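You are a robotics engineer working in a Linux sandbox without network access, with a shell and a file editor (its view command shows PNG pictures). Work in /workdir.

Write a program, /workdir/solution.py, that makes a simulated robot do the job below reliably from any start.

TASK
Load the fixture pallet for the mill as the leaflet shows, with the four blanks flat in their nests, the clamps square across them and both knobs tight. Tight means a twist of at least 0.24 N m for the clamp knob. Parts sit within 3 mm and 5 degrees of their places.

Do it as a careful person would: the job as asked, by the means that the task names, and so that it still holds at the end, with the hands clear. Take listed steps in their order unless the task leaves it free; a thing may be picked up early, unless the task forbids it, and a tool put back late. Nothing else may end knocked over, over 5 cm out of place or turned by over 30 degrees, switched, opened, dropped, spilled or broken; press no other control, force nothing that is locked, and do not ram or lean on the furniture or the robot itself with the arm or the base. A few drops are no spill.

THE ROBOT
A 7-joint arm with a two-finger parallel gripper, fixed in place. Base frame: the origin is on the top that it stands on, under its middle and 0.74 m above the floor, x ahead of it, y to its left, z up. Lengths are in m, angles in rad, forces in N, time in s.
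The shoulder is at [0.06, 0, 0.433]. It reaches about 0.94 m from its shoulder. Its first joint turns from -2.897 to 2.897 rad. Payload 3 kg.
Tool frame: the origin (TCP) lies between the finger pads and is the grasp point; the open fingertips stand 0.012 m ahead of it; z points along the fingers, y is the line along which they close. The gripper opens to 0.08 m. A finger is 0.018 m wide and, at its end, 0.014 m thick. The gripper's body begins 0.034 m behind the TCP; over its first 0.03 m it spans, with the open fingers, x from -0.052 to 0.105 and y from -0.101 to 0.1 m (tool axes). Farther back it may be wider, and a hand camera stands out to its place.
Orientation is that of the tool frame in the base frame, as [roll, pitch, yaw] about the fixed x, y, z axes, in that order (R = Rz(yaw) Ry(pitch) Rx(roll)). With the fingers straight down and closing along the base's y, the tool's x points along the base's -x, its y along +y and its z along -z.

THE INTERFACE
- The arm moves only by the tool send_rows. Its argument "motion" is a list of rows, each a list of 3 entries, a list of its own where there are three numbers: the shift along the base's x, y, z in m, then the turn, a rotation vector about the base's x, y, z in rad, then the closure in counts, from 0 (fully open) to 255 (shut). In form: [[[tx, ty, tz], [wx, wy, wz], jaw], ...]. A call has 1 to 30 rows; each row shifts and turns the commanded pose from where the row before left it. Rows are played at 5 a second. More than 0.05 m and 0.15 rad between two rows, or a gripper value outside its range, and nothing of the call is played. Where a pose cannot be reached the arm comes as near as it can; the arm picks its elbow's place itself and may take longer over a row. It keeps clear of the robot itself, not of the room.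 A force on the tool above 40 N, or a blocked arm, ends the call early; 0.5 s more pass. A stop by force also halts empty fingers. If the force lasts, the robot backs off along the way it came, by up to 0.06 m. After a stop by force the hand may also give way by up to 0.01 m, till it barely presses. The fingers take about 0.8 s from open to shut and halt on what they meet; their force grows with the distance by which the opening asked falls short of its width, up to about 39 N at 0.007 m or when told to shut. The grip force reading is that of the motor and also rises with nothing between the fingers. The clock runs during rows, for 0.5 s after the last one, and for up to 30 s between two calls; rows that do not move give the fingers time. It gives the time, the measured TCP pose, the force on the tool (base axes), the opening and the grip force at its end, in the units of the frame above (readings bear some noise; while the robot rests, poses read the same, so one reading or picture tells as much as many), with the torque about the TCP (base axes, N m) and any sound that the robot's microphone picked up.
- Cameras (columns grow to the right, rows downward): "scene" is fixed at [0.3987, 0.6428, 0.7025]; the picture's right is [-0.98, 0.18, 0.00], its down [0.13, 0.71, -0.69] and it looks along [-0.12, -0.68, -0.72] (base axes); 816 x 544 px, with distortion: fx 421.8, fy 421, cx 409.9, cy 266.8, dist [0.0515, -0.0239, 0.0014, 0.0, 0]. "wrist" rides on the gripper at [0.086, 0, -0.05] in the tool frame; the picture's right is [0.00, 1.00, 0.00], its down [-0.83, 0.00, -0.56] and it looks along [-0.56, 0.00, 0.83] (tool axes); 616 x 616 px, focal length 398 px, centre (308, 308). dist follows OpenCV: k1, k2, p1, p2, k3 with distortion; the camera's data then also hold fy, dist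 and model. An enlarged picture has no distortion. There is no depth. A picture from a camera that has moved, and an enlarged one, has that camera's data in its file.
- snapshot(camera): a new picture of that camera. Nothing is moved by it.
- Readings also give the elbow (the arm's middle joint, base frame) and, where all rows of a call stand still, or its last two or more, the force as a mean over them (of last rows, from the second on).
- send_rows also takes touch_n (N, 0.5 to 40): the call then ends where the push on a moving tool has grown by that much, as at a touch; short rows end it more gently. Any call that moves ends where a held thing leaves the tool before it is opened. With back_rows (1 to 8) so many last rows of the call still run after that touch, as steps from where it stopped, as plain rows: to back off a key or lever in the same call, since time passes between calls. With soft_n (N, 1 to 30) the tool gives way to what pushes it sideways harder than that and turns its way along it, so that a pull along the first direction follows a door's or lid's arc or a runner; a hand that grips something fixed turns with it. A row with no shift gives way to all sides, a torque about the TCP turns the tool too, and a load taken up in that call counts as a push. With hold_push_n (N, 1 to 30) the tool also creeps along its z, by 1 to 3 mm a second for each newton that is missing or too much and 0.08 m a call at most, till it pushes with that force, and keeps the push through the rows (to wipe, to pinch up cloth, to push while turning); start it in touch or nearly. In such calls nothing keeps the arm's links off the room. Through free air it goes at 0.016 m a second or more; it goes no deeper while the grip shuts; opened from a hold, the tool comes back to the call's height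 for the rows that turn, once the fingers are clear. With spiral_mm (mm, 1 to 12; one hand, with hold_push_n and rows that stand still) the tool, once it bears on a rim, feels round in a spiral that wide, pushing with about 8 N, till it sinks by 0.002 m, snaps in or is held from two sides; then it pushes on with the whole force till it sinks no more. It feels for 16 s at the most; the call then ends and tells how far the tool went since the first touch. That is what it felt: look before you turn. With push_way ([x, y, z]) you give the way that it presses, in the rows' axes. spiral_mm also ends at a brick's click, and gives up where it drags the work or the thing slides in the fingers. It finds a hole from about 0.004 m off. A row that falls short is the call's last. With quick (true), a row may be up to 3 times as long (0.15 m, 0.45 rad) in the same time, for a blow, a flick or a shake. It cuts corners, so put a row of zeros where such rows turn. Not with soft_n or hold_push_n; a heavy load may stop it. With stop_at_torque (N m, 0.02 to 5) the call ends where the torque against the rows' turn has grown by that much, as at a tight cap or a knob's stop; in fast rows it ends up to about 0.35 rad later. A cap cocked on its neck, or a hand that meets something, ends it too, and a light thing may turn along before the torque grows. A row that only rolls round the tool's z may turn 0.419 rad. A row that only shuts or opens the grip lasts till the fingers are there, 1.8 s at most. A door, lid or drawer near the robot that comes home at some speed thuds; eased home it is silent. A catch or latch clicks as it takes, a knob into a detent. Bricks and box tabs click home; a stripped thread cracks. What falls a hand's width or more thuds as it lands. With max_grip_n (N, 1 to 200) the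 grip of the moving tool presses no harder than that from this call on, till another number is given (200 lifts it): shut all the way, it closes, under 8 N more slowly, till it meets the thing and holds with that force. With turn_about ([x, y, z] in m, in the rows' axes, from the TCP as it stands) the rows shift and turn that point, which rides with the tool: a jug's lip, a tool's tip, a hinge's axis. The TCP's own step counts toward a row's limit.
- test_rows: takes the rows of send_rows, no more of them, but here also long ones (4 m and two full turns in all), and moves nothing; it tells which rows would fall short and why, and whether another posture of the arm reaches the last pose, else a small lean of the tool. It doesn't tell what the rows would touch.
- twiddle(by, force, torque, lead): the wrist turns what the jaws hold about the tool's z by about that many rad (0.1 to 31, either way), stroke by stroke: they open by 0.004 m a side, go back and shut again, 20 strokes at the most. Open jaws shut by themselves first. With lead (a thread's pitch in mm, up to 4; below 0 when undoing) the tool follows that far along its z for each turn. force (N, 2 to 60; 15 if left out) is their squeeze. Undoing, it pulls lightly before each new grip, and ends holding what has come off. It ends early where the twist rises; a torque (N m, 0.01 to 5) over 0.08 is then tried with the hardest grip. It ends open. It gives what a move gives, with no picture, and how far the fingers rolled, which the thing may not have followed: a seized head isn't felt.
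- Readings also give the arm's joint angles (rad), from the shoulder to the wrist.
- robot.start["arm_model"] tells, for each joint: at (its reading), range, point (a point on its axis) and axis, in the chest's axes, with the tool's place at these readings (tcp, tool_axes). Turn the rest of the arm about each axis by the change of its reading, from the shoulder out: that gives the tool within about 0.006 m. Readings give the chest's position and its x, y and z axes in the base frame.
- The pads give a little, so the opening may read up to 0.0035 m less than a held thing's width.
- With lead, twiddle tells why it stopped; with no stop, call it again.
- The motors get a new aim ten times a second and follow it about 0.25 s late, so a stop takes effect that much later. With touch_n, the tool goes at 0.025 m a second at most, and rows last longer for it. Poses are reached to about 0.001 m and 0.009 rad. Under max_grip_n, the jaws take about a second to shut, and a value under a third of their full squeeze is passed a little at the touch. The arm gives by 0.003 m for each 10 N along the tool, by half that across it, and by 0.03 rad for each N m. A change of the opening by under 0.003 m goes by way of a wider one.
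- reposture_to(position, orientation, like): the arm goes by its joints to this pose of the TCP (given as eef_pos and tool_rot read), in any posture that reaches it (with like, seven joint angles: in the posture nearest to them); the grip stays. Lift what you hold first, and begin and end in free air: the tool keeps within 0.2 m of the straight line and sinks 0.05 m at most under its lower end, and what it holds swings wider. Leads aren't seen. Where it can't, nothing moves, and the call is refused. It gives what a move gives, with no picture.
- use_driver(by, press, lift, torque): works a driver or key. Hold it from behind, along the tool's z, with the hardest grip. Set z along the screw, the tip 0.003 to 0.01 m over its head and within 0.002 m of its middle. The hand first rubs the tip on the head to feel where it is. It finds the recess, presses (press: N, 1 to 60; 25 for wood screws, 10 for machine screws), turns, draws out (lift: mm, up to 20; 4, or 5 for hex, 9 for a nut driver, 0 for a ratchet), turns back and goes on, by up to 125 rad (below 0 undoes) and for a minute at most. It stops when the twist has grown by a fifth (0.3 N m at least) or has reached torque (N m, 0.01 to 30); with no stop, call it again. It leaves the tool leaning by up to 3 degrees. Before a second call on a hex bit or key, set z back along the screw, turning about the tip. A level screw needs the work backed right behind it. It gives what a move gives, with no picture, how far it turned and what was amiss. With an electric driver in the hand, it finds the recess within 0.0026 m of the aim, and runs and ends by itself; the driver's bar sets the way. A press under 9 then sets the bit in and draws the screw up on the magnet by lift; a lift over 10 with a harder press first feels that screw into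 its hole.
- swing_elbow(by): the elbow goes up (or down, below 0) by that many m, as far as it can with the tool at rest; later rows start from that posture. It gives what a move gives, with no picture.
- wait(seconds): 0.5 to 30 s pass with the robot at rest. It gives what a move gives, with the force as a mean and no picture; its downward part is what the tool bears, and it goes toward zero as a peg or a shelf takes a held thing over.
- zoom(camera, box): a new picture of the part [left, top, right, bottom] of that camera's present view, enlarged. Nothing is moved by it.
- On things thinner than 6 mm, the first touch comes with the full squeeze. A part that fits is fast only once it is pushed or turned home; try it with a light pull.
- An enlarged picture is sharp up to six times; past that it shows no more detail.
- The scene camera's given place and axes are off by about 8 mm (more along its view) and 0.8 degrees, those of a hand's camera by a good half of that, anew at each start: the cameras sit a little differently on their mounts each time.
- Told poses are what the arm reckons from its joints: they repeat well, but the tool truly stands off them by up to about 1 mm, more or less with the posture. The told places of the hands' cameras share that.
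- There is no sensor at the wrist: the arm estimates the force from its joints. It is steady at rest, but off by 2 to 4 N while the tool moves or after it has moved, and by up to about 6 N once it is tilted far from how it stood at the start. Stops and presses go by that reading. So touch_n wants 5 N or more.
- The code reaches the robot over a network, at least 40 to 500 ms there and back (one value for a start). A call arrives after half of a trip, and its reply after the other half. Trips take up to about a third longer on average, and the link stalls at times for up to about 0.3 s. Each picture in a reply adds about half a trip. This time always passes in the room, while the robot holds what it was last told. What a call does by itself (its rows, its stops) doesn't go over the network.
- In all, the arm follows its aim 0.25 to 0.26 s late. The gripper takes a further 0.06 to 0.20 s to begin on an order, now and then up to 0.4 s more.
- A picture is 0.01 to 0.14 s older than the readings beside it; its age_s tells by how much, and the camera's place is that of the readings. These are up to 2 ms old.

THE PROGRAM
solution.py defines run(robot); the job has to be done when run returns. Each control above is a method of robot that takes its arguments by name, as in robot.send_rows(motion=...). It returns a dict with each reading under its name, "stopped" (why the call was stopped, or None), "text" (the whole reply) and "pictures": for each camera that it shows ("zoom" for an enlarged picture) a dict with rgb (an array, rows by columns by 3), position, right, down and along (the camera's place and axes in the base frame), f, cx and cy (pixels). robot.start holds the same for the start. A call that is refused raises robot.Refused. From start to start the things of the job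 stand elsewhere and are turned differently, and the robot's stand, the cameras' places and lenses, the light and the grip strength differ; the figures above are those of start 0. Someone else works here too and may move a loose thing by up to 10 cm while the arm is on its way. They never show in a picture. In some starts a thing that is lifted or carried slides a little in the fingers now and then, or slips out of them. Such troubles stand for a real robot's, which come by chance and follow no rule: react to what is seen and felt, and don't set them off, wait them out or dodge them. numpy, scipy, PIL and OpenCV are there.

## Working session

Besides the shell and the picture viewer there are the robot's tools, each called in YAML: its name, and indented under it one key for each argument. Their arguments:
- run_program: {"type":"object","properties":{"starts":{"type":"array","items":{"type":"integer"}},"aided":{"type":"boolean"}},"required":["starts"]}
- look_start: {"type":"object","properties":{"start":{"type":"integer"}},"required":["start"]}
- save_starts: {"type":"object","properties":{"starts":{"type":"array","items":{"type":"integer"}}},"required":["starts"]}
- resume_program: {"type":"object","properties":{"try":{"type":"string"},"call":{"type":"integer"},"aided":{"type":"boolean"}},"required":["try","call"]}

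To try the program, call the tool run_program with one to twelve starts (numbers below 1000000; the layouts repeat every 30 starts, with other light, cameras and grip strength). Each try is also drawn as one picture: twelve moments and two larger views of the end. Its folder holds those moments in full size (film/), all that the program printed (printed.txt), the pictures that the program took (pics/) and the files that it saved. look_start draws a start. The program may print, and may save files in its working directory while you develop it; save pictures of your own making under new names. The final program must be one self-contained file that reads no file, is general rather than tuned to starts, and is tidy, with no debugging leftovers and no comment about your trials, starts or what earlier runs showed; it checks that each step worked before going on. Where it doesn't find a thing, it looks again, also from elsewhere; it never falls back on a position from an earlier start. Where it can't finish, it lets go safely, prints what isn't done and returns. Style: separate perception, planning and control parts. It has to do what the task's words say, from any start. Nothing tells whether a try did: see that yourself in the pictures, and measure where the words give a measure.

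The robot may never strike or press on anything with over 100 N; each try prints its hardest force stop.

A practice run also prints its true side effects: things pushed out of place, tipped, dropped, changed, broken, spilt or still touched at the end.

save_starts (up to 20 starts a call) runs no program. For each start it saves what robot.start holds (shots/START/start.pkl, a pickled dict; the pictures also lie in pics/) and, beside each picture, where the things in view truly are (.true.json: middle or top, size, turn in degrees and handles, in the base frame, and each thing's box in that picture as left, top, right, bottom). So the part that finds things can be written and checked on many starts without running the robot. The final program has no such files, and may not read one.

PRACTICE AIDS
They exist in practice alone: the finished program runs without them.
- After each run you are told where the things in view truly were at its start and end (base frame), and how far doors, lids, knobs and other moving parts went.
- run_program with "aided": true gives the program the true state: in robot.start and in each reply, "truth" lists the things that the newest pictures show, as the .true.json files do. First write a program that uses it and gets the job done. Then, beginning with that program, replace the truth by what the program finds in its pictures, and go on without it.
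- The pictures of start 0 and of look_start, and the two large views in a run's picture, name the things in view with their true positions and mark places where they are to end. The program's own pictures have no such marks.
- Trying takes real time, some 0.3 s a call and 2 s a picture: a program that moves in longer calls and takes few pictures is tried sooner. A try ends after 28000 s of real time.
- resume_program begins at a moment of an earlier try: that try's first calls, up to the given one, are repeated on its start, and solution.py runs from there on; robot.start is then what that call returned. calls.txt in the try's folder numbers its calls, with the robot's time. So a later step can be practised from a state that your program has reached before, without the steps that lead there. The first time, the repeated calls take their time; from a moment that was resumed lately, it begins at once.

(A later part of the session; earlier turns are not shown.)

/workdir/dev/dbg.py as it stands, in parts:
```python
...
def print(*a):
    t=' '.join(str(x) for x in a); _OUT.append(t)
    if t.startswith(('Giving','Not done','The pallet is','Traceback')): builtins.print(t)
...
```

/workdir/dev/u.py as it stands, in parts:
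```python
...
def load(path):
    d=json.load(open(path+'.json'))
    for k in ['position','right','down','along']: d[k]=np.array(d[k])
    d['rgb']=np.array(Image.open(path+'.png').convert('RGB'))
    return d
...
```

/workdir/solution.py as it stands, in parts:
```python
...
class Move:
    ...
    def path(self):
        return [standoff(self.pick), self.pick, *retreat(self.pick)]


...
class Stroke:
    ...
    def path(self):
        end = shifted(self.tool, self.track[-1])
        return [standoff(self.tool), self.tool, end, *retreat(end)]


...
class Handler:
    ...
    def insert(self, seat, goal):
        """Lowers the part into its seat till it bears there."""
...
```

```bash
cd /workdir; cat dev/p3*.py
```

```text
# ======================================================================================
# Planning: what stands where, how to grip a part, and how to get there
# ======================================================================================

@dataclass(eq=False)
class Thing:
    kind: Kind
    pose: np.ndarray
    fitted: bool = False
    laid: bool = False          # by the hand, on a spot with bare mat all round


@dataclass(eq=False)
class Seat:
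    """A part's place in the pallet's frame (mm), and how far above it the part first meets its guide."""
    kind: Kind
    x: float
    y: float
    z: float
    lead_in: float
    yaw: float = 0.0
    thing: Thing = None

    def pose(self, pallet):
        return pallet @ level_pose(self.x * MM, self.y * MM, self.z * MM, self.yaw)

    def goal_near(self, pallet, pose):
        """Of the poses in which the part is home, the one that is most like the given one."""
        return min(alike(self.pose(pallet), self.kind.period), key=lambda goal: np.abs(goal - pose).sum())

    def holds(self, pallet, kind, pose):
        """Whether a part at that pose is home."""
        off = inverse(self.goal_near(pallet, pose)) @ pose
        rise = apply(off, filling(kind.boxes))[:, 2] - filling(kind.boxes)[:, 2]
        return (kind is self.kind and np.linalg.norm(off[:2, 3]) < 2.5 * MM and np.abs(rise).max() < 2.2 * MM
                and (not kind.period or abs(yaw_of(off)) < 3.5 * DEG))


STOCK = {RACK: 1, NEST_BAR: 2, CLAMP: 2, POST: 1, BLANK: 4, KNOB: 2, COLLAR: 2, PIN: 4}


def leaflet_steps():
    """The seats of the leaflet's steps, in its order."""
    studs = (STUD_X, -STUD_X)
    return ([Seat(PIN, x, y, 6, 14) for x, y in CORNERS]
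            + [Seat(NEST_BAR, 0, HOLE_Y, 20, 14), Seat(NEST_BAR, 0, -HOLE_Y, 20, 14, np.pi)]
            + [Seat(POST, 0, 0, 12, 8)]
            + [Seat(BLANK, x, 0, 32, 6, np.pi / 2) for x in NEST_X]
            + [Seat(CLAMP, x, 0, 44, STUD_TOP - 44) for x in studs]
            + [Seat(COLLAR, x, 0, 58, STUD_TOP - 58) for x in studs]
            + [Seat(KNOB, x, 0, 68, STUD_TOP - 68) for x in studs])


class Bench:
    """What is known of the work place."""

    def __init__(self):
        self.pallet = None
        self.things = []
        self.leaflet = []       # as boxes, with the wall behind it

    @property
    def level(self):
        return self.pallet[2, 3] if self.pallet is not None else 0.0

    def loose(self, kind):
        return [thing for thing in self.things if thing.kind.upright is kind and not thing.fitted]

    def lacks(self, kind):
        return sum(thing.kind.upright is kind for thing in self.things) < STOCK[kind]

    def boxes(self, but=None):
        boxes = placed(self.pallet, PALLET.boxes) if self.pallet is not None else []
        for thing in self.things:
            if thing is not but:
                boxes += placed(thing.pose, thing.kind.boxes)
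        return boxes + self.leaflet

    def taken(self, kind, pose):
        """Whether a part at that pose would be inside something known, other than a pin in its rack."""
        rack = next(iter(self.loose(RACK)), None) if kind is PIN else None
        point = apply(pose, [(0, 0, 3 * MM)])
        return any(box_distance(box, point)[0] < 2 * MM for box in self.boxes(but=rack))

    def repeats(self, sighting):
        """Whether a sighting is only that of a known part, taken to lie higher than it does."""
        return any(thing.kind is sighting.kind and apart(thing.pose, sighting.pose) < thing.kind.width / 2
                   and (not thing.kind.period or abs(np.sin(yaw_of(thing.pose) - yaw_of(sighting.pose))) < 0.1)
                   for thing in self.things)

    def holders(self, seat):
        """The poses at which a hole or a stud may have caught a part that fell."""
        if seat.kind is PIN:
            holes = [rack.pose @ pose_of((x * MM, 0, RACK_FLOOR)) for rack in self.loose(RACK) for x in RACK_X]
            return [seat.pose(self.pallet)] + [hole for hole in holes if not self.taken(PIN, hole)]
        heights = np.arange(0, seat.lead_in + 1, 1.5) if seat.kind in (COLLAR, KNOB) else [0]
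        return [shifted(seat.pose(self.pallet), height * MM * UP) for height in heights]

    def move_pallet(self, pose):
        for thing in self.things:
            if thing.fitted:
                thing.pose = pose @ inverse(self.pallet) @ thing.pose
        self.pallet = pose


def stance(position, heading, tilt=0.0):
    """The tool with its fingers down, its camera looking toward the heading, the fingers tilted that way."""
    return level_pose(*position, heading) @ pose_of(turn=(0, np.pi - tilt, 0))


def bearing_of(point):
    return np.arctan2(point[1] - SHOULDER[1], point[0] - SHOULDER[0])


def bench_point(bearing, reach):
    return np.array([SHOULDER[0] + reach * np.cos(bearing), SHOULDER[1] + reach * np.sin(bearing), 0])


def standoff(tool, distance=0.06):
    """The tool drawn back along its fingers."""
    return shifted(tool, -distance * tool[:3, 2])


def heading_of(tool):
    return np.arctan2(-tool[0, 1], tool[1, 1])


def wrist_turn(tool):
    """The heading as the last joint has to give it, counted from straight away from the shoulder."""
    return wrap(heading_of(tool) - bearing_of(tool[:3, 3]) - 45 * DEG) + 45 * DEG


def viewpoint(point, distance, heading, tilt):
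    """The tool's pose that has the point in the middle of the picture."""
    tool = stance((0, 0, 0), heading, tilt)
    return shifted(tool, point - apply(tool @ NOMINAL_MOUNT, (0, 0, distance)))


def wrist_of(tool):
    """Roughly where the middle of the wrist is, from the shoulder."""
    flange = tool[:3, 3] - 0.207 * tool[:3, 2] - SHOULDER
    outward = flange - (flange @ tool[:3, 2]) * tool[:3, 2]
    return flange - 0.088 * outward / np.linalg.norm(outward)


def reach_margin(tool):
    """Roughly how far the pose is inside the arm's reach, in m."""
    wrist, turn = wrist_of(tool), wrist_turn(tool)
    return min(0.719 - np.linalg.norm(wrist), np.linalg.norm(wrist[:2]) - 0.11,
               0.1 * (turn + 112 * DEG), 0.1 * (202 * DEG - turn))


def back_bend(tool):
    """Roughly how far the wrist is bent back with the elbow up; its joint ends at 33 degrees."""
    wrist, upper_arm, forearm = wrist_of(tool), 0.3266, 0.3928
    span, level = np.linalg.norm(wrist), np.linalg.norm(wrist[:2])
    slope = np.arctan2(level, wrist[2]) + 12.1 * DEG + np.arccos(
        np.clip((span ** 2 + forearm ** 2 - upper_arm ** 2) / (2 * span * forearm), -1, 1))
    return wrap(slope - np.arctan2(tool[:2, 2] @ wrist[:2] / level, tool[2, 2]))


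@cache
def finger_skin(opening):
    return skin(finger_boxes(opening), 5 * MM)


BODY_SKIN = skin(HAND_BODY, 9 * MM)
OPEN_HAND_SKIN = np.vstack([BODY_SKIN, skin(finger_boxes(0.08), 12 * MM)])


def clearance(points, boxes, level=-np.inf):
    """The least distance from the points to the boxes and to the bench top at that level (0.05 m at most)."""
    middle = points.mean(axis=0, keepdims=True)
    spread = np.linalg.norm(points - middle, axis=1).max()
    near = [box for box in boxes if box_distance(box, middle)[0] < spread + 0.05]
    return min([0.05, points[:, 2].min() - level] + [box_distance(box, points).min() for box in near])


@dataclass
class Handling:
    """How a kind is held: the fingertips' height over its underside, and where along it they may be (mm)."""
    tips: float
    play: float                 # the open fingers' gap on each side
    offsets: tuple = (0,)
    tilts: tuple = (0,)
    pace: float = 0.7           # of the arm's usual speed, as it is carried


HANDLING = {PIN: Handling(16.5, 5, pace=0.35), NEST_BAR: Handling(3, 3, (0, 8, -8, 20, -20, 35, -35)),
            POST: Handling(18, 5, pace=0.5), BLANK: Handling(2, 3, (28, -28, 36, -36, 44, -44), (0, 6, 11, 16)),
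            CLAMP: Handling(2, 5), COLLAR: Handling(2, 5), KNOB: Handling(7, 5)}
HANDLING.update({lie: Handling(max(1.3, lie.size[2] / 2 - 9), 5, pace=0.4)
                 for kind in HANDLING for lie in kind.toppled})

# A fallen part is stood up by taking it with the hand laid far back, and putting it down with the hand laid forward.
TURNING_TILT = -52 * DEG
TURNING_HOLDS = {LYING_PIN: (11, 0, 15.8), LYING_POST: (8, 0, 17), KNOB_ON_EDGE: (14, 0, 19), KNOB_ON_HEAD: (6, 0, 16)}


@dataclass
class Grip:
    hold: np.ndarray            # the tool in the part's frame
    width: float                # of the part between the pads
    opening: float              # of the fingers as they come and go
    cost: float

    def for_part(self, figures):
        """Six figures meant for fingers that close along the part's y, as they hold for this grip."""
        return np.array(figures)[[1, 0, 2, 4, 3, 5]] if abs(self.hold[0, 1]) > 0.9 else figures


def grips(kind, offsets, tilts, rises=(0,), lengthwise=False):
    """Ways to grip a part from above, the fingers closing along its y, or lengthwise along its x."""
    handling = HANDLING[kind]
    width = kind.length if lengthwise else kind.width
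    headings = (0, np.pi) if kind.period > np.pi else (0,)
    plays = (handling.play, 1.7 if kind.period else 2.5)
    for heading, offset, tilt, rise, play in product(headings, offsets, tilts, rises, plays):
        lean = abs(tilt) * DEG
        height = (handling.tips + rise) * MM + FINGERTIP * np.cos(lean) + 9 * MM * np.sin(lean)
        hold = level_pose(0, 0, 0, heading + lengthwise * np.pi / 2) @ stance((offset * MM, 0, height), 0, tilt * DEG)
        yield Grip(hold, width, width + 2 * play * MM,
                   abs(offset) / 20 + abs(tilt) / 10 + rise / 2 + lengthwise + (play < handling.play))


def usual_grips(kind):
    return list(grips(kind, HANDLING[kind].offsets, HANDLING[kind].tilts))


def rib_grips():
    """Grips on a nest bar's middle rib. They are shallow, but the hand takes no room beside the bar."""
    return [Grip(stance((0, -7 * MM, 12.8 * MM + FINGERTIP), heading), RIB_WIDTH, RIB_WIDTH + 7 * MM, 6.0)
            for heading in (-np.pi / 2, np.pi / 2)]


def turning_grips(kind):
    return [Grip(stance(np.array(TURNING_HOLDS[kind]) * MM, 0, TURNING_TILT), kind.width, kind.width + 10 * MM, 0.0)
            for _ in range(kind in TURNING_HOLDS)]


def all_grips(kind):
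    """Grips that will do to bring a part to a free spot."""
    far = np.clip(kind.size[0] / 2 - 9, 5, 69) if kind.period else 0
    tilts, rises = (0, -15, -28, -40, 15, 28), np.array([0, 0.3, 0.6, 0.95][:4 if kind.rolls else 3])
    rises *= kind.waist / MM - HANDLING[kind].tips
    choices = list(grips(kind, sorted({0, far / 2, -far / 2, far, -far}), tilts, rises))
    if kind.period and kind.length < 0.06:
        choices += [grip for grip in grips(kind, (0, 3.5, -3.5, 6.5, -6.5), tilts, rises, lengthwise=True)
                    if abs(apply(inverse(grip.hold), kind.height / 2 * UP)[0]) < 7 * MM]
    return choices + (rib_grips() if kind is NEST_BAR else [])


def strain(bench, thing, tool, opening):
    """What it costs to have the open hand at that pose: near nothing with room all round, inf if it can't be."""
    margin = reach_margin(tool)
    if margin < 0.004:
        return np.inf
    boxes, body, fingers = bench.boxes(but=thing), apply(tool, BODY_SKIN), apply(tool, finger_skin(opening))
    if clearance(body, [PLATFORM]) < 10 * MM or clearance(fingers, boxes, bench.level) < -0.5 * MM:
        return np.inf
    body_room = clearance(body, boxes, bench.level)
    if body_room < -1 * MM:
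        return np.inf
    finger_room = clearance(fingers + 4 * MM * UP, boxes)
    return (4 * np.exp(-finger_room / (2 * MM)) + 4 * np.exp(-body_room / (4 * MM)) + 4 * np.exp(-margin / 0.02)
            + abs(wrist_turn(tool)) / np.pi + 8 * ramp(back_bend(tool), 24 * DEG, 34 * DEG))


@dataclass
class Move:
    """A part taken with a grip and put down at a goal."""
    thing: Thing
    start: np.ndarray           # the part's pose, turned as the grip takes it
    grip: Grip
    cost: float
    goal: np.ndarray = None

    @property
    def pick(self):
        return self.start @ self.grip.hold

    @property
    def path(self):
        return [standoff(self.pick), self.pick, *retreat(self.pick)]


@dataclass
class Stroke:
    """The shut fingertips pressed lightly on a part's top, and moved along a track."""
    thing: Thing
    tool: np.ndarray
    track: np.ndarray           # shifts from where they begin, a few mm apart
    cost: float

    @property
    def path(self):
        end = shifted(self.tool, self.track[-1])
        return [standoff(self.tool), self.tool, end, *retreat(end)]


@dataclass
class Place:
    """A pose at which to put a part down, and the hand's path in doing so and in taking it again."""
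    pose: np.ndarray
    path: list
    cost: float


def ranked(choices):
    return sorted((choice for choice in choices if np.isfinite(choice.cost)), key=lambda choice: choice.cost)


def picks(bench, thing, choices):
    """The ways to take a part with one of the grips, the best first."""
    return ranked(Move(thing, start, grip, grip.cost + strain(bench, thing, start @ grip.hold, grip.opening))
                  for grip in choices for start in alike(thing.pose, thing.kind.period))


def moves_to_seat(bench, thing, seat):
    """Ways to take an upright part straight to its seat, the best first."""
    kind = seat.kind
    beside = kind is NEST_BAR and apart(thing.pose, seat.pose(bench.pallet)) < 0.06
    moves = []
    for grip in usual_grips(kind) + (rib_grips() if beside else []) if thing.kind is kind else ():
        takes = picks(bench, thing, [grip])
        for goal in alike(seat.pose(bench.pallet), kind.period) if takes else ():
            put = goal @ grip.hold
            cost = strain(bench, thing, put, grip.opening)
            moves += [replace(take, goal=goal, cost=take.cost + cost + abs(wrist_turn(put) - wrist_turn(take.pick)) / 6)
                      for take in takes]
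    return ranked(moves)


def is_cramped(bench, thing, seat):
    """Whether the hand has no room at the seat with any of the usual grips."""
    return all(np.isinf(strain(bench, thing, goal @ grip.hold, grip.opening))
               for grip in usual_grips(seat.kind) for goal in alike(seat.pose(bench.pallet), seat.kind.period))


def stroke_from(bench, thing, point, heading, tilt, track, cost):
    """The stroke that begins with the middle of the lowest face or edge of the shut fingertips at the point."""
    tool = stance((0, 0, 0), heading, tilt)
    tips = apply(tool, finger_skin(0.0))
    tool = shifted(tool, point - tips[tips[:, 2] < tips[:, 2].min() + 0.1 * MM].mean(axis=0))
    hardest = max(strain(bench, thing, shifted(tool, track[at]), 0.0) for at in (0, len(track) // 2, -1))
    trailing = -tool[:3, 2] @ track[-1] / np.linalg.norm(track[-1])     # fingers that trail do not dig in
    return Stroke(thing, tool, track, cost + hardest - 12 * trailing)


def drags(bench, thing):
    """Ways to draw a part to where it has more room, by pressing lightly on its top. The best come first."""
    kind, boxes = thing.kind, bench.boxes(but=thing)
    body = apply(thing.pose, skin(kind.boxes, 8 * MM)) + 4 * MM * UP
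    ways = []
    for length, angle in product((0.06, 0.025), np.arange(0, 360, 30) * DEG):
        shift = length * np.array([np.cos(angle), np.sin(angle), 0])
        rooms = [clearance(body + shift * fraction, boxes) for fraction in (0, 0.15, 0.4, 0.7, 1)]
        reach = np.linalg.norm((thing.pose[:3, 3] + shift - SHOULDER)[:2])
        if min(rooms) > min(rooms[0], 2 * MM) - 1 * MM:
            tipping = (np.abs(shift @ thing.pose[:3, :2]) / length * 2 * kind.height / (kind.length, kind.width)).max()
            ways.append((60 * max(abs(reach - 0.45) - 0.15, 0) + 20 * max(tipping - 0.9, 0)
                         - 100 * min(rooms[-1], 0.03) - 10 * length, shift))
    far, choices = max(0.0, min(kind.length / 2 - 0.012, 0.069)), []
    for (cost, shift), offset in product(sorted(ways, key=lambda way: way[0])[:3], {0.0, far, -far}):
        point = apply(thing.pose, (offset, 0, kind.height))
        track = np.linspace(0, shift, int(np.linalg.norm(shift) / (4 * MM)) + 1)
        choices += [stroke_from(bench, thing, point, bearing_of(point) + turn * DEG, tilt * DEG, track,
                                cost + 30 * abs(offset))
                    for turn, tilt in product((0, 45, -45, 90, 180), (0, -25, -43, 25, 40))]
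    return ranked(choices)


def tip_overs(bench, thing):
    """Ways to bring a part that stands on its edge back onto its underside, the best first.

    A push would only slide it. So the fingertips press on its top, just inside the side that is to go down,
    follow the arc about its foot till it is past its balance, and slip off ahead of it.
    """
    kind, choices = thing.kind, []
    depth, inset = abs(kind.way_back @ (kind.length, kind.width, 0)), 4 * MM
    angles = np.linspace(0, np.arctan2(depth, kind.height) + 20 * DEG, 12)
    ahead = inset * (1 - np.cos(angles)) + kind.height * np.sin(angles)
    sink = kind.height * (1 - np.cos(angles)) - inset * np.sin(angles) + 1.2 * MM
    ahead = np.r_[ahead, np.linspace(ahead[-1], np.hypot(depth, kind.height) + inset + 5 * MM, 9)[1:]]
    sink = np.r_[sink, [sink[-1]] * 8]
    for pose in alike(thing.pose, kind.period):
        way = pose[:3, :3] @ kind.way_back * (1, 1, 0)
        body = apply(pose, skin(kind.boxes, 8 * MM)) + 4 * MM * UP
        if all(clearance(body + way * kind.height * reach, bench.boxes(but=thing)) > 0 for reach in (0.5, 1, 1.3)):
            point = apply(pose, kind.height * UP) + way * (depth / 2 - inset + FINGER_WIDTH / 2)
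            choices += [stroke_from(bench, thing, point, np.arctan2(way[1], way[0]) + turn, 0.0,
                                    np.outer(ahead, way) - np.outer(sink, UP), 0.0) for turn in (0, np.pi)]
    return ranked(choices)


def crowding(bench, tool):
    """By how much the forearm, which bulges round the wrist, is nearer to the leaflet or the wall than is safe."""
    wrist = wrist_of(tool)[None] + SHOULDER
    return max([0.0] + [0.22 - box_distance(box, wrist)[0] for box in bench.leaflet])


def hanging_hold(kind, load):
    """The upright tool over the ground, as low as it can be with a part at that pose in its fingers."""
    lowest = apply(stance((0, 0, 0), 0) @ load, skin(kind.boxes, 5 * MM))[:, 2].min()
    return stance((0, 0, max(-lowest, FINGERTIP + 1 * MM)), 0)


def resting_places(bench, thing, hold, opening, points, room):
    """Places on the bare mat at which a part is easy to take again, the best first."""
    kind = thing.kind
    reach = np.linalg.norm(points[:, :2] - SHOULDER[:2], axis=1)
    merit = np.minimum(room, kind.length / 2 + 0.05) - np.maximum(np.abs(reach - 0.46) - 0.06, 0)
    merit -= 0.03 * np.linalg.norm(points - thing.pose[:3, 3], axis=1)
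    merit[room < max(kind.width, kind.height) / 2 + 0.02] = -np.inf
    places, outside = [], skin(kind.boxes, 12 * MM)
    while len(places) < 100 and np.isfinite(merit.max()):
        spot = points[merit.argmax()]
        for pose in alike(level_pose(*spot), 0):
            put = pose @ hold
            body = clearance(apply(pose, outside), bench.boxes(but=thing))
            if body < 10 * MM:
                continue
            cost = strain(bench, thing, put, opening) + 100 * (crowding(bench, put) - merit.max()) - 30 * body
            path = [shifted(put, 0.015 * UP), put, standoff(put)]
            if np.isfinite(cost) and kind in TURNING_HOLDS:
                cost, path = min(((cost + strain(bench, thing, start @ grip.hold, grip.opening),
                                   path + Move(thing, start, grip, 0.0).path)
                                  for grip in turning_grips(kind) for start in alike(pose, kind.period or np.pi / 2)),
                                 key=lambda choice: choice[0])
            places += ranked([Place(pose, path, cost)])
        merit[np.linalg.norm(points - spot, axis=1) < 0.05] = -np.inf
    return ranked(places)


def overview(bench, point, distance):
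    """The tool's pose for a picture from above, as near to straight over the point as there is room for."""
    reach = np.linalg.norm(point[:2] - SHOULDER[:2])
    tilt = np.interp(reach, (0.15, 0.35, 0.55, 0.85), (-50, -34, -28, 0)) * DEG
    for slant, extra in product((0, 22 * DEG), np.arange(0, 0.25, 0.04)):
        tool = viewpoint(point, distance + extra, bearing_of(point), tilt + slant)
        if clearance(apply(tool, OPEN_HAND_SKIN), bench.boxes() + [PLATFORM]) > 25 * MM:
            break
    return tool


def search_spots(bench, centre):
    """The point, and rings of points round it that are on the bench and within sight of the hand."""
    rings = [centre + radius * np.array([np.cos(angle), np.sin(angle), 0]) for radius, count in ((0.23, 6), (0.44, 12))
             for angle in bearing_of(centre) + np.pi + np.arange(count) * 2 * np.pi / count]
    return [centre] + [spot for spot in rings if 0.15 < spot[0] and np.linalg.norm((spot - SHOULDER)[:2]) < 0.88
                       and clearance(spot[None] + 0.1 * UP, bench.leaflet) > 0.01]


def side_views(bench, point, distance, side):
    """The tool's poses for a picture of the point aslant from the left (1) or the right (-1), the best first."""
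    for extra, turn, tilt in product((0, 0.06, 0.14), (65, 90, 45, 25, 140), (-6, -18, 8, -45)):
        tool = viewpoint(point, distance + extra, bearing_of(point) + side * turn * DEG, tilt * DEG)
        if reach_margin(tool) > 0.015 and clearance(apply(tool, OPEN_HAND_SKIN),
                                                    bench.boxes() + [PLATFORM, COLUMN]) > 25 * MM:
            yield tool


def between(start, end, fractions):
    """Poses on the way between two, turning the way that the last joint allows."""
    swing = wrist_turn(end) - wrist_turn(start)
    swing = (wrap(swing) if abs(swing) > 330 * DEG else swing) + bearing_of(end[:3, 3]) - bearing_of(start[:3, 3])
    rest = turn_between(start, level_pose(0, 0, 0, -swing) @ end)
    poses = []
    for fraction in fractions:
        pose = level_pose(0, 0, 0, swing * fraction) @ pose_of(turn=rest * fraction) @ start
        pose[:3, 3] = start[:3, 3] + fraction * (end[:3, 3] - start[:3, 3])
        poses.append(pose)
    return poses


def extent_of(start, end):
    """How far it is from one pose to the other, in m and rad."""
    tenth = between(start, end, [0.1])[0]
    return np.linalg.norm(end[:3, 3] - start[:3, 3]), 10 * np.linalg.norm(turn_between(start, tenth))


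def at_height(tool, height):
    return shifted(tool, UP * max(0.0, height - tool[2, 3]))


def room_along(start, end, shape, boxes):
    """The least clearance of points that ride with the tool, on the way from one pose to the other."""
    shift, turn = extent_of(start, end)
    sweep = shift + turn * np.linalg.norm(shape[:, :2], axis=1).max() + 1e-6
    least, fraction = np.inf, 0.0
    while fraction < 1:
        room = clearance(apply(between(start, end, [fraction])[0], shape), boxes)
        least, fraction = min(least, room), fraction + max(room - 5 * MM, 10 * MM) / sweep
    return least


def routes(bench, start, end, held=None, load=None):
    """Lists of waypoints from one pose to another, the lowest first: up, across where there is room, and down.

    `load` is the pose of the held thing in the tool's frame.
    """
    boxes = bench.boxes(but=held) + [PLATFORM]
    shape = np.vstack([BODY_SKIN, skin(finger_boxes(0.04), 12 * MM)]
                      + ([apply(load, skin(held.kind.boxes, 12 * MM))] if held else []))
    tight = []
    for lift, inward in product((0.04, 0.06, 0.1, 0.16, 0.24, 0.34)[0 if held else 2:], (0, 0.08)):
        across = [shifted(pose, UP * max(0.0, lift - apply(pose, shape)[:, 2].min())) for pose in (start, end)]
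        if inward:
            middle = between(*across, [0.5])[0]
            bearing = bearing_of(middle[:3, 3])
            away = np.sign(np.linalg.norm(middle[:2, 3] - SHOULDER[:2]) - 0.42)
            across.insert(1, shifted(middle, -away * inward * np.array([np.cos(bearing), np.sin(bearing), 0])))
        room = min(room_along(first, second, shape, boxes) for first, second in zip(across, across[1:]))
        if room > 14 * MM:
            yield across + [end]
        elif room > 2 * MM:
            tight.append((room, across + [end]))
    yield from (waypoints for _, waypoints in sorted(tight, key=lambda route: -route[0]))


def retreat(tool):
    """Waypoints that lift a gripped part clear: straight up at first, then the way that the hand came."""
    raised = shifted(tool, 12 * MM * UP)
    return [raised, standoff(raised, 12 * MM + 0.07 * np.linalg.norm(tool[:2, 2]))]
```

```bash
cd /workdir; cat dev/p5*.py; cat /tmp/diag.py; cat dev/resume.sh; tail -60 runs/053_start122/printed.txt
```

```text
# ======================================================================================
# The job: find everything, then go through the leaflet's steps
# ======================================================================================

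class Stuck(Exception):
    """The job cannot go on."""


class Job:
    TRIES = 30              # at one step, counting each thing done to make a part easier to take

    def __init__(self, robot):
        self.arm, self.bench = Arm(robot), Bench()
        self.handler = Handler(self.arm, self.bench)
        self.seats = leaflet_steps()
        self.last_seen = {}     # for each kind of which a part has gone missing, where that was
        self.stray = None       # a part that was found out of place; it is used first

    # ---- finding things

    def spot_pallet(self, distance):
        """Looks round the robot till the pallet shows. Returns all the pictures, and those that show it."""
        views = []
        for bearings in ((25, -10, -45), (-80,), (60, 95), (130, -115)):
            views += [self.handler.look_down_on(bench_point(bearing * DEG, 0.45), distance) for bearing in bearings]
            self.arm.camera.learn_mat(views)
            sightings = [(fit, view) for view in views for fit in find_pallet(view)]
            if sightings:
                pose = max(sightings, key=lambda sighting: sighting[0].support)[0].pose
                self.bench.pallet = max(alike(level_pose(*pose[:2, 3], 0, yaw_of(pose)), np.pi),
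                                        key=lambda pose: pose[:2, 0] @ (pose[:2, 3] - SHOULDER[:2]))
                return views, [view for fit, view in sightings if apart(fit.pose, pose) < 0.03]
        raise Setback('the pallet was not found')

    def measure_pallet(self, distance):
        """Finds the pallet and the leaflet, and calibrates the camera. Returns the pictures from high above."""
        arm, bench, handler = self.arm, self.bench, self.handler
        views, seeing = self.spot_pallet(distance)
        views.append(handler.look_down_on(bench.pallet[:3, 3], 0.5))
        bench.leaflet = find_leaflet(views, bench.pallet)
        for x, distance, heading, tilt in ((0, 0.3, 0, -34), (-0.07, 0.22, 0, 5), (0.06, 0.25, 80, 0),
                                           (0.08, 0.24, -80, 0), (-0.08, 0.24, -80, -15)):
            handler.travel(viewpoint(apply(bench.pallet, (x, 0, 0.02)), distance,
                                     yaw_of(bench.pallet) + heading * DEG, tilt * DEG))
            seeing.append(arm.look())
        bench.pallet, misfit = calibrate(arm.camera, seeing + views[-1:], bench.pallet)
        if misfit > 1.0:
            raise Setback('the pictures of the pallet do not agree')
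        bench.leaflet = find_leaflet(views, bench.pallet)
        return views

    def survey(self):
        """Finds the pallet, the leaflet and the parts."""
        bench, handler = self.bench, self.handler
        self.arm.glide([at_height(self.arm.aim, 0.42)])
        for distance in (0.56, 0.48, 0.62):
            try:
                views = self.measure_pallet(distance)
                views += [handler.look_down_on(apply(bench.pallet, (x, 0, 0)), 0.42) for x in (-0.3, 0.3)]
                break
            except Setback as setback:
                print(f'Setback: {setback}.')
        else:
            raise Stuck('the pallet could not be measured')
        self.take_stock(views)
        blanks = [thing.pose for thing in bench.loose(BLANK) if thing.pose[2, 3] > bench.level + TRAY_FLOOR / 2]
        if len(blanks) == STOCK[BLANK]:
            middle = np.mean(blanks, axis=0)[:2, 3]
            bench.things.append(Thing(TRAY, level_pose(*middle, bench.level, yaw_of(blanks[0]))))

    def lose(self, thing):
        self.bench.things.remove(thing)
        self.last_seen[thing.kind.upright] = thing.pose[:3, 3]

    def take_stock(self, views):
        """Forgets the loose things that the pictures do not bear out, and adds those that they show."""
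        bench = self.bench
        for thing in list(bench.things):
            seeing = [view for view in views if view.frames(thing.kind, thing.pose)]
            others = bench.boxes(but=thing)
            if seeing and not thing.fitted and thing is not self.stray and all(
                    fit_level(view, thing.kind, thing.pose, 2, others).support < SEEN for view in seeing):
                self.lose(thing)
        for kind in STOCK:
            for pose in self.sightings(kind, views) if bench.lacks(kind) else ():
                if bench.lacks(kind) and not bench.taken(kind, pose):
                    bench.things.append(Thing(kind, pose))

    def sightings(self, kind, views):
        """The poses at which the pictures show a kind, the surest first."""
        if kind is PIN:
            for rack in self.bench.loose(RACK):
                yield from find_pins(views, rack.pose)
            return
        for floor, ground in ((TRAY_FLOOR, 'yellow'), (0, 'mat'))[kind is not BLANK:]:
            fits = [fit for view in views
                    for fit in find_parts(view, kind, self.bench.level + floor, view.eye[:2, 3], 0.45, ground)]
            yield from (fit.pose for fit in sorted(fits, key=lambda fit: -fit.support))

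    def identify(self, views, seat, spot):
        """The seat's part as the pictures show it out of place round the spot, borne out from close by; or None."""
        bench, kind = self.bench, seat.kind

        def find(pictures, around, radius, hints=()):
            likely = [pose for pose in bench.holders(seat) if np.linalg.norm((pose[:3, 3] - around)[:2]) < radius]
            found = find_anyhow(pictures, kind, bench.boxes(), bench.level, around, radius, likely, hints)
            return [sighting for sighting in found if not bench.repeats(sighting)]

        for sighting in find(views, spot, 0.16)[:3]:
            if sighting.support > 0.25 and not (kind.period and sighting.support > SURE):
                close = self.handler.look_round(sighting.centre, 0.15 + 0.7 * kind.length)
                sighting = next(iter(find(close, sighting.centre, CLOSE, [sighting])), None)
            if sighting and sighting.support > FOUND:
                return Thing(sighting.kind, sighting.pose)
        return None

    def search(self, seat):
        """Looks for a missing part where it was last seen, and then ever farther round."""
        bench, kind = self.bench, seat.kind
        centre = np.r_[self.last_seen.pop(kind, bench.pallet[:3, 3])[:2], bench.level + 0.022]
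        for distance, spot in product((0.33, 0.27), search_spots(bench, centre)):
            if not bench.lacks(kind) or (distance < 0.33 and bench.loose(kind)):
                break
            try:
                views = self.handler.look_round(spot, distance)
                self.stray = self.identify(views, seat, spot)
            except Setback:
                continue
            bench.things += [self.stray] if self.stray else []
            self.take_stock(views)
        self.last_seen.pop(kind, None)
        if not bench.loose(kind):
            raise Stuck(f'no loose {kind.name} was found')

    def recheck_pallet(self):
        """Looks whether the pallet has moved, and follows it with all that is on it."""
        bench = self.bench
        view = self.handler.look_down_on(bench.pallet[:3, 3], 0.36)
        parts = [box for thing in bench.things for box in placed(thing.pose, thing.kind.boxes)]
        fit = fit_level(view, PALLET, bench.pallet, 10, parts)
        if fit.support < SURE:
            fit = max([fit] + find_parts(view, PALLET, bench.level, bench.pallet[:2, 3], 0.12),
                      key=lambda fit: fit.support)
        pose = min(alike(fit.pose, np.pi), key=lambda pose: abs(wrap(yaw_of(pose) - yaw_of(bench.pallet))))
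        if fit.support > SEEN and np.abs(apply(pose - bench.pallet, PALLET.edges[:, :3])).max() > 0.8 * MM:
            bench.move_pallet(pose)

    # ---- making a part easier to take; each of these tells whether it could be done

    def relay(self, thing, choices=all_grips):
        """Brings the part to a free spot, with one of the grips that are the choices for its kind."""
        handler, moves = self.handler, picks(self.bench, thing, choices(thing.kind))
        ground = handler.free_ground() if moves else None
        move = handler.choose(moves)
        if move:
            handler.pick(move)
            if choices is turning_grips:
                handler.turn_back()
            handler.set_down(ground)
        return bool(move)

    def stand_up(self, thing):
        return self.relay(thing, turning_grips)

    def nudge(self, choices):
        stroke = self.handler.choose(choices)
        if stroke:
            self.handler.stroke(stroke)
            self.lose(stroke.thing)
        return bool(stroke)

    def tip_over(self, thing):
        on_edge = thing.kind is not thing.kind.upright and thing.kind not in TURNING_HOLDS
        return on_edge and thing.laid and self.nudge(tip_overs(self.bench, thing))

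    def drag(self, thing):
        return self.nudge(drags(self.bench, thing))

    def lay_beside(self, thing, seat):
        """Lays a nest bar beside a seat that is so near the leaflet that the bar has to go in by its rib."""
        move = (seat.kind is NEST_BAR and is_cramped(self.bench, thing, seat)
                and self.handler.choose(moves_to_seat(self.bench, thing, replace(seat, y=0.48 * seat.y))))
        if move:
            self.handler.pick(move)
            self.handler.put_down(move.goal)
        return bool(move)

    def ease(self, things, seat):
        for thing in things:
            if self.lay_beside(thing, seat) or any(
                    remedy(thing) for remedy in (self.stand_up, self.tip_over, self.relay, self.drag)):
                self.stray = thing
                return
        self.stray = None
        self.handler.blocked.clear()
        raise Setback(f'the {seat.kind.name} lies where the fingers cannot get at it')

    # ---- the steps

    def is_seated(self, view, seat, thing):
        kind = seat.kind
        fit = fit_pose(view, kind, seat.goal_near(self.bench.pallet, thing.pose),
                       (4, 4, 0, 0, 0, 4 if kind.period else 0), hiders=self.bench.boxes(but=thing))
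        return fit.support > SEEN and seat.holds(self.bench.pallet, kind, fit.pose)

    def check_seated(self, seat, thing):
        """Raises Missing unless the hand, just drawn back from the part, sees it in its place."""
        view = self.arm.look()
        if not self.is_seated(view, seat, thing):
            self.recheck_pallet()
            if not self.is_seated(view, seat, thing):
                raise Missing(thing, 'is not seen in its place')

    def square_clamp(self, x):
        """Makes sure that the clamp on the stud at that x is square, before its knob locks it."""
        bench, handler = self.bench, self.handler
        seat = next(seat for seat in self.seats if seat.kind is CLAMP and seat.x == x)
        clamp, goal = seat.thing, seat.goal_near(bench.pallet, seat.thing.pose)
        for _ in range(4):
            view = handler.look_down_on(goal[:3, 3], 0.22)
            fit = max((fit_level(view, CLAMP, goal @ level_pose(0, 0, 0, turn * DEG), 3, bench.boxes(but=clamp))
                       for turn in sorted(range(-88, 90, 8), key=abs)), key=lambda fit: round(fit.support, 1))
            if fit.support < SEEN or abs(wrap(yaw_of(fit.pose) - yaw_of(goal))) < 2.5 * DEG:
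                clamp.pose = goal
                return
            clamp.pose = fit.pose
            move = handler.choose(ranked(
                replace(move, cost=move.cost + strain(bench, clamp, seat.goal_near(bench.pallet, move.start)
                                                      @ move.grip.hold, move.grip.opening))
                for move in picks(bench, clamp, all_grips(CLAMP))))
            if not move:
                break
            try:
                handler.grasp(move)
                handler.turn_to(seat.goal_near(bench.pallet, move.start))
            except Missing as setback:
                print(f'Setback: {setback}.')
        raise Setback('the bridge clamp is not square')

    def advance(self, seat):
        """One try at a step: fits the part, or else does what has to be done before it can be fitted."""
        bench, handler, kind = self.bench, self.handler, seat.kind
        if handler.held:
            self.stray = handler.held
            handler.set_down(handler.free_ground())
            self.recheck_pallet()
        if bench.lacks(kind) and (kind in self.last_seen or not bench.loose(kind)):
            self.search(seat)
        things = [self.stray] if self.stray in bench.loose(kind) else bench.loose(kind)
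        thing = things[0]
        if kind is KNOB:
            self.recheck_pallet()
            self.square_clamp(seat.x)
        over_seat = lean_of(thing.pose) < 10 * DEG and apart(thing.pose, seat.pose(bench.pallet)) < 8 * MM
        if thing.kind is KNOB and over_seat:
            move = handler.choose(picks(bench, thing, usual_grips(KNOB)))
            if not move:
                raise Setback('the hand has no room at the clamp knob')
            handler.grasp(move)
            handler.tighten(seat.pose(bench.pallet))
            self.check_seated(seat, thing)
        elif not seat.holds(bench.pallet, thing.kind, thing.pose):
            move = handler.choose(ranked(move for thing in things for move in moves_to_seat(bench, thing, seat)))
            if not move:
                return self.ease(things, seat)
            thing = move.thing
            handler.pick(move)
            if kind is KNOB:
                handler.set_on(seat, move.goal)
                handler.tighten(move.goal)
            else:
                handler.insert(seat, move.goal)
                handler.release()
            thing.pose = move.goal
            self.check_seated(seat, thing)
        thing.pose, thing.fitted, seat.thing = seat.goal_near(bench.pallet, thing.pose), True, thing

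    def complete(self, seat):
        for _ in range(self.TRIES):
            try:
                self.advance(seat)
            except (Setback, self.arm.robot.Refused) as setback:
                print(f'Setback: {setback}.')
                if isinstance(setback, Missing):
                    self.lose(setback.thing)
            if seat.thing:
                return
        raise Stuck(f'the {seat.kind.name} could not be fitted')

    def finish(self):
        """Lets go of anything held, takes the hand clear, and says what is not done."""
        arm, handler = self.arm, self.handler
        try:
            if handler.held:
                handler.set_down(handler.free_ground())
        except Setback:
            if handler.held:
                arm.creep(shifted(arm.aim, -(handler.held.pose[2, 3] + 5 * MM) * UP), 3 * MM, 7)
                handler.release()
        arm.glide([at_height(arm.aim, 0.22)])
        undone = Counter(seat.kind.name for seat in self.seats if not seat.thing)
        if undone:
            print('Not done: ' + ', '.join(f'{count} x {name}' for name, count in undone.items()) + '.')
        else:
            print('The pallet is loaded and both knobs are tight.')


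def run(robot):
    job = Job(robot)
    try:
        job.survey()
        for seat in job.seats:
            job.complete(seat)
    except (Setback, Stuck, robot.Refused) as trouble:
        print(f'Giving up: {trouble}.')
    job.finish()

def run(robot):
    np.set_printoptions(precision=3,suppress=True,linewidth=200)
    arm=Arm(robot); arm.jaw=255
    print('tool',arm.tool[:3,3],heading_of(arm.tool)/DEG,'q',arm.joints,'elbow',robot.start['elbow'],'w',arm.opening)
    def test(tag,ways):
        poses=[p for s,e in zip([arm.aim]+ways,ways) for p in between(s,e,np.linspace(0,1,int(extent_of(s,e)[1]/1.0)+2)[1:])]
        try: print(tag,len(poses),robot.test_rows(motion=arm._rows(poses)).get('would fall short'))
        except robot.Refused as e: print(tag,'refused',e)
    here=arm.tool
    for h in (0,180):
        goal=stance((0.431,-0.31,0.11),h*DEG)
        test('seat %d'%h,[at_height(here,0.11),goal])
    for b in (-80,-65,-50,-35):
        test('bearing %d'%b,[at_height(here,0.25),stance(bench_point(b*DEG,0.43)+0.25*UP,b*DEG)])
    arm.glide([at_height(arm.aim,0.25)],0.4); print('q',arm.joints)
    for b,r,z,like in ((-35,0.4,0.3,True),(-35,0.4,0.3,False),(-65,0.42,0.3,True),(-90,0.42,0.3,True),(-90,0.42,0.4,True),(-90,0.5,0.45,True)):
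        pose=stance(bench_point(b*DEG,r)+z*UP,b*DEG); kw=dict(like=[b*DEG,0,0,2.4,0,0.7,0]) if like else {}
        try:
            d=arm.call('reposture_to',position=pose[:3,3].tolist(),orientation=Rotation.from_matrix(pose[:3,:3]).as_euler('xyz').tolist(),**kw)
            print('reposture',b,r,z,like,'ok',arm.joints,d['elbow'])
            test('seat',[stance((0.431,-0.31,0.11),0)])
        except robot.Refused as e: print('reposture',b,r,z,like,'refused',e)
#!/bin/bash
# resume.sh run step [last step] [extra.py]: builds a solution that continues that run at that step
cd /workdir/dev; python3 - "$1" "$2" "${3:-99}" <<'P'
import pickle,sys
st=pickle.load(open(f'/workdir/runs/{sys.argv[1]}/states.pkl','rb'))[int(sys.argv[2])]
open('/tmp/resume.py','w').write(f'\nRESUME=pickle.loads({pickle.dumps(st)!r})\nSTOP[0]={sys.argv[3]}\n'); print('call',st['call'])
P
./build.sh dbg.py /tmp/resume.py $4
Setback: the nest bar is not where it was.
Setback: the arm finds no way.
Setback: the arm finds no way.
Setback: the arm finds no way.
Setback: the arm finds no way.
Setback: the arm finds no way.
Setback: the arm finds no way.
Setback: the arm finds no way.
Setback: the arm finds no way.
Setback: the arm finds no way.
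Setback: the arm finds no way.
Setback: the arm finds no way.
Setback: the arm finds no way.
Setback: the arm finds no way.
Setback: the arm finds no way.
Setback: the arm finds no way.
Setback: the arm finds no way.
Setback: the arm finds no way.
Setback: the arm finds no way.
Setback: the arm finds no way.
Setback: the arm finds no way.
Setback: the arm finds no way.
Setback: the arm finds no way.
Setback: the arm finds no way.
Setback: the arm finds no way.
Setback: the arm finds no way.
Setback: the arm finds no way.
Setback: the arm finds no way.
Setback: the arm finds no way.
Setback: the arm finds no way.
Giving up: the bridge clamp could not be fitted.
Not done: 1 x bridge clamp, 2 x thrust collar, 2 x clamp knob.
```

```bash
cd /workdir; cat > /tmp/fk.py <<'E'
import pickle,sys,numpy as np
sys.dont_write_bytecode=True; sys.path.insert(0,'/workdir')
from solution import *
np.set_printoptions(precision=3,suppress=True,linewidth=200)
s=pickle.load(open('shots/0/start.pkl','rb'))
print([k for k in s]); m=s['arm_model']
for k in m: print(k,np.array(m[k]) if not isinstance(m[k],str) else m[k])
print(s['chest position'],s['chest axes'],s['eef_pos'],s['tool_rot'],s['joint angles'])
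E
python3 /tmp/fk.py; cat runs/054_start122/printed.txt; sed -n 285,312p runs/053_start122/calls.txt | cut -c1-220
```

```text
['stopped', 'text', 't', 'eef_pos', 'tool_rot', 'ft_force', 'moment', 'grip_width', 'finger_force', 'joint angles', 'elbow', 'chest position', 'chest axes', 'pictures', 'arm_model']
at [ 1.189 -0.093  0.053  2.42   0.007  0.815  1.237]
range [[-2.862  2.862]
 [-1.728  1.728]
 [-2.862  2.862]
 [ 0.105  3.037]
 [-2.862  2.862]
 [-0.576  3.124]
 [-3.648  2.077]]
point [[ 0.06   0.     0.   ]
 [ 0.06   0.     0.   ]
 [ 0.049 -0.027  0.315]
 [ 0.076  0.051  0.322]
 [ 0.185  0.368  0.119]
 [ 0.185  0.368  0.119]
 [ 0.214  0.451  0.012]]
axis [[ 0.     0.     1.   ]
 [-0.928  0.373  0.   ]
 [-0.035 -0.086  0.996]
 [-0.946  0.324 -0.005]
 [ 0.239  0.687 -0.686]
 [-0.945  0.328  0.   ]
 [-0.    -0.    -1.   ]]
slides [False False False False False False False]
tcp [ 0.214  0.451 -0.088]
tool_axes [[-1.     0.001  0.   ]
 [ 0.001  1.    -0.   ]
 [-0.    -0.    -1.   ]]
[-0.0001, 0.0, 0.4331] [[1.0, -0.0002, 0.0], [0.0002, 1.0, 0.0], [0.0, 0.0, 1.0]] [0.2143, 0.451, 0.3448] [3.141, 0.0, -3.142] [1.189, -0.093, 0.052, 2.419, 0.007, 0.815, 1.237]
tool [ 0.034 -0.452  0.037] -89.98837706337937 q [ 1.223 -0.963 -2.7    1.855  2.337 -0.508 -2.489] elbow [-0.0099, -0.2961, 0.5521] w 0.0238
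seat 0 3 row 3 (row 3: joint 3, 6 at its end (1 is at the shoulder); short by 0.029 m and 0.105 rad; another posture of the arm reaches the last pose)
seat 180 6 row 3, 4, 5, 6 (row 3: joint 6, 7 at its end (1 is at the shoulder); short by 0.018 m and 0.209 rad; another posture of the arm reaches the last pose)
bearing -80 2 row 1, 2 (row 1: joint 3, 6 at its end (1 is at the shoulder); short by 0.113 m and 0.0 rad; another posture of the arm reaches the last pose)
bearing -65 2 row 1, 2 (row 1: joint 3, 6 at its end (1 is at the shoulder); short by 0.113 m and 0.0 rad; another posture of the arm reaches the last pose)
bearing -50 2 row 1, 2 (row 1: joint 3, 6 at its end (1 is at the shoulder); short by 0.113 m and 0.0 rad; another posture of the arm reaches the last pose)
bearing -35 2 row 1, 2 (row 1: joint 3, 6 at its end (1 is at the shoulder); short by 0.113 m and 0.0 rad; another posture of the arm reaches the last pose)
q [ 1.304 -0.703 -2.854  1.908  2.808 -0.574 -2.906]
reposture -35 0.4 0.3 True refused it found no way there; nothing moved
reposture -35 0.4 0.3 False refused it found no way there; nothing moved
reposture -65 0.42 0.3 True refused it found no way there; nothing moved
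reposture -90 0.42 0.3 True refused it found no way there; nothing moved
reposture -90 0.42 0.4 True refused it found no way there; nothing moved
reposture -90 0.5 0.45 True refused it found no way there; nothing moved
285 530.4 s send_rows
286 531.2 s test_rows
287 531.4 s test_rows
288 537.7 s send_rows
289 541.4 s send_rows
290 542.8 s send_rows
291 545.0 s send_rows
292 545.1 s test_rows
293 545.1 s test_rows
294 547.8 s send_rows
295 547.9 s snapshot
296 550.0 s send_rows
297 551.0 s send_rows
298 552.0 s send_rows
299 553.0 s send_rows
300 554.7 s send_rows
301 556.1 s send_rows
302 556.2 s snapshot
303 557.9 s send_rows
304 558.2 s test_rows
305 558.3 s test_rows
306 558.4 s test_rows
307 558.5 s test_rows
308 558.6 s test_rows
309 558.7 s test_rows
310 558.8 s test_rows
311 558.8 s test_rows
312 558.9 s test_rows
```

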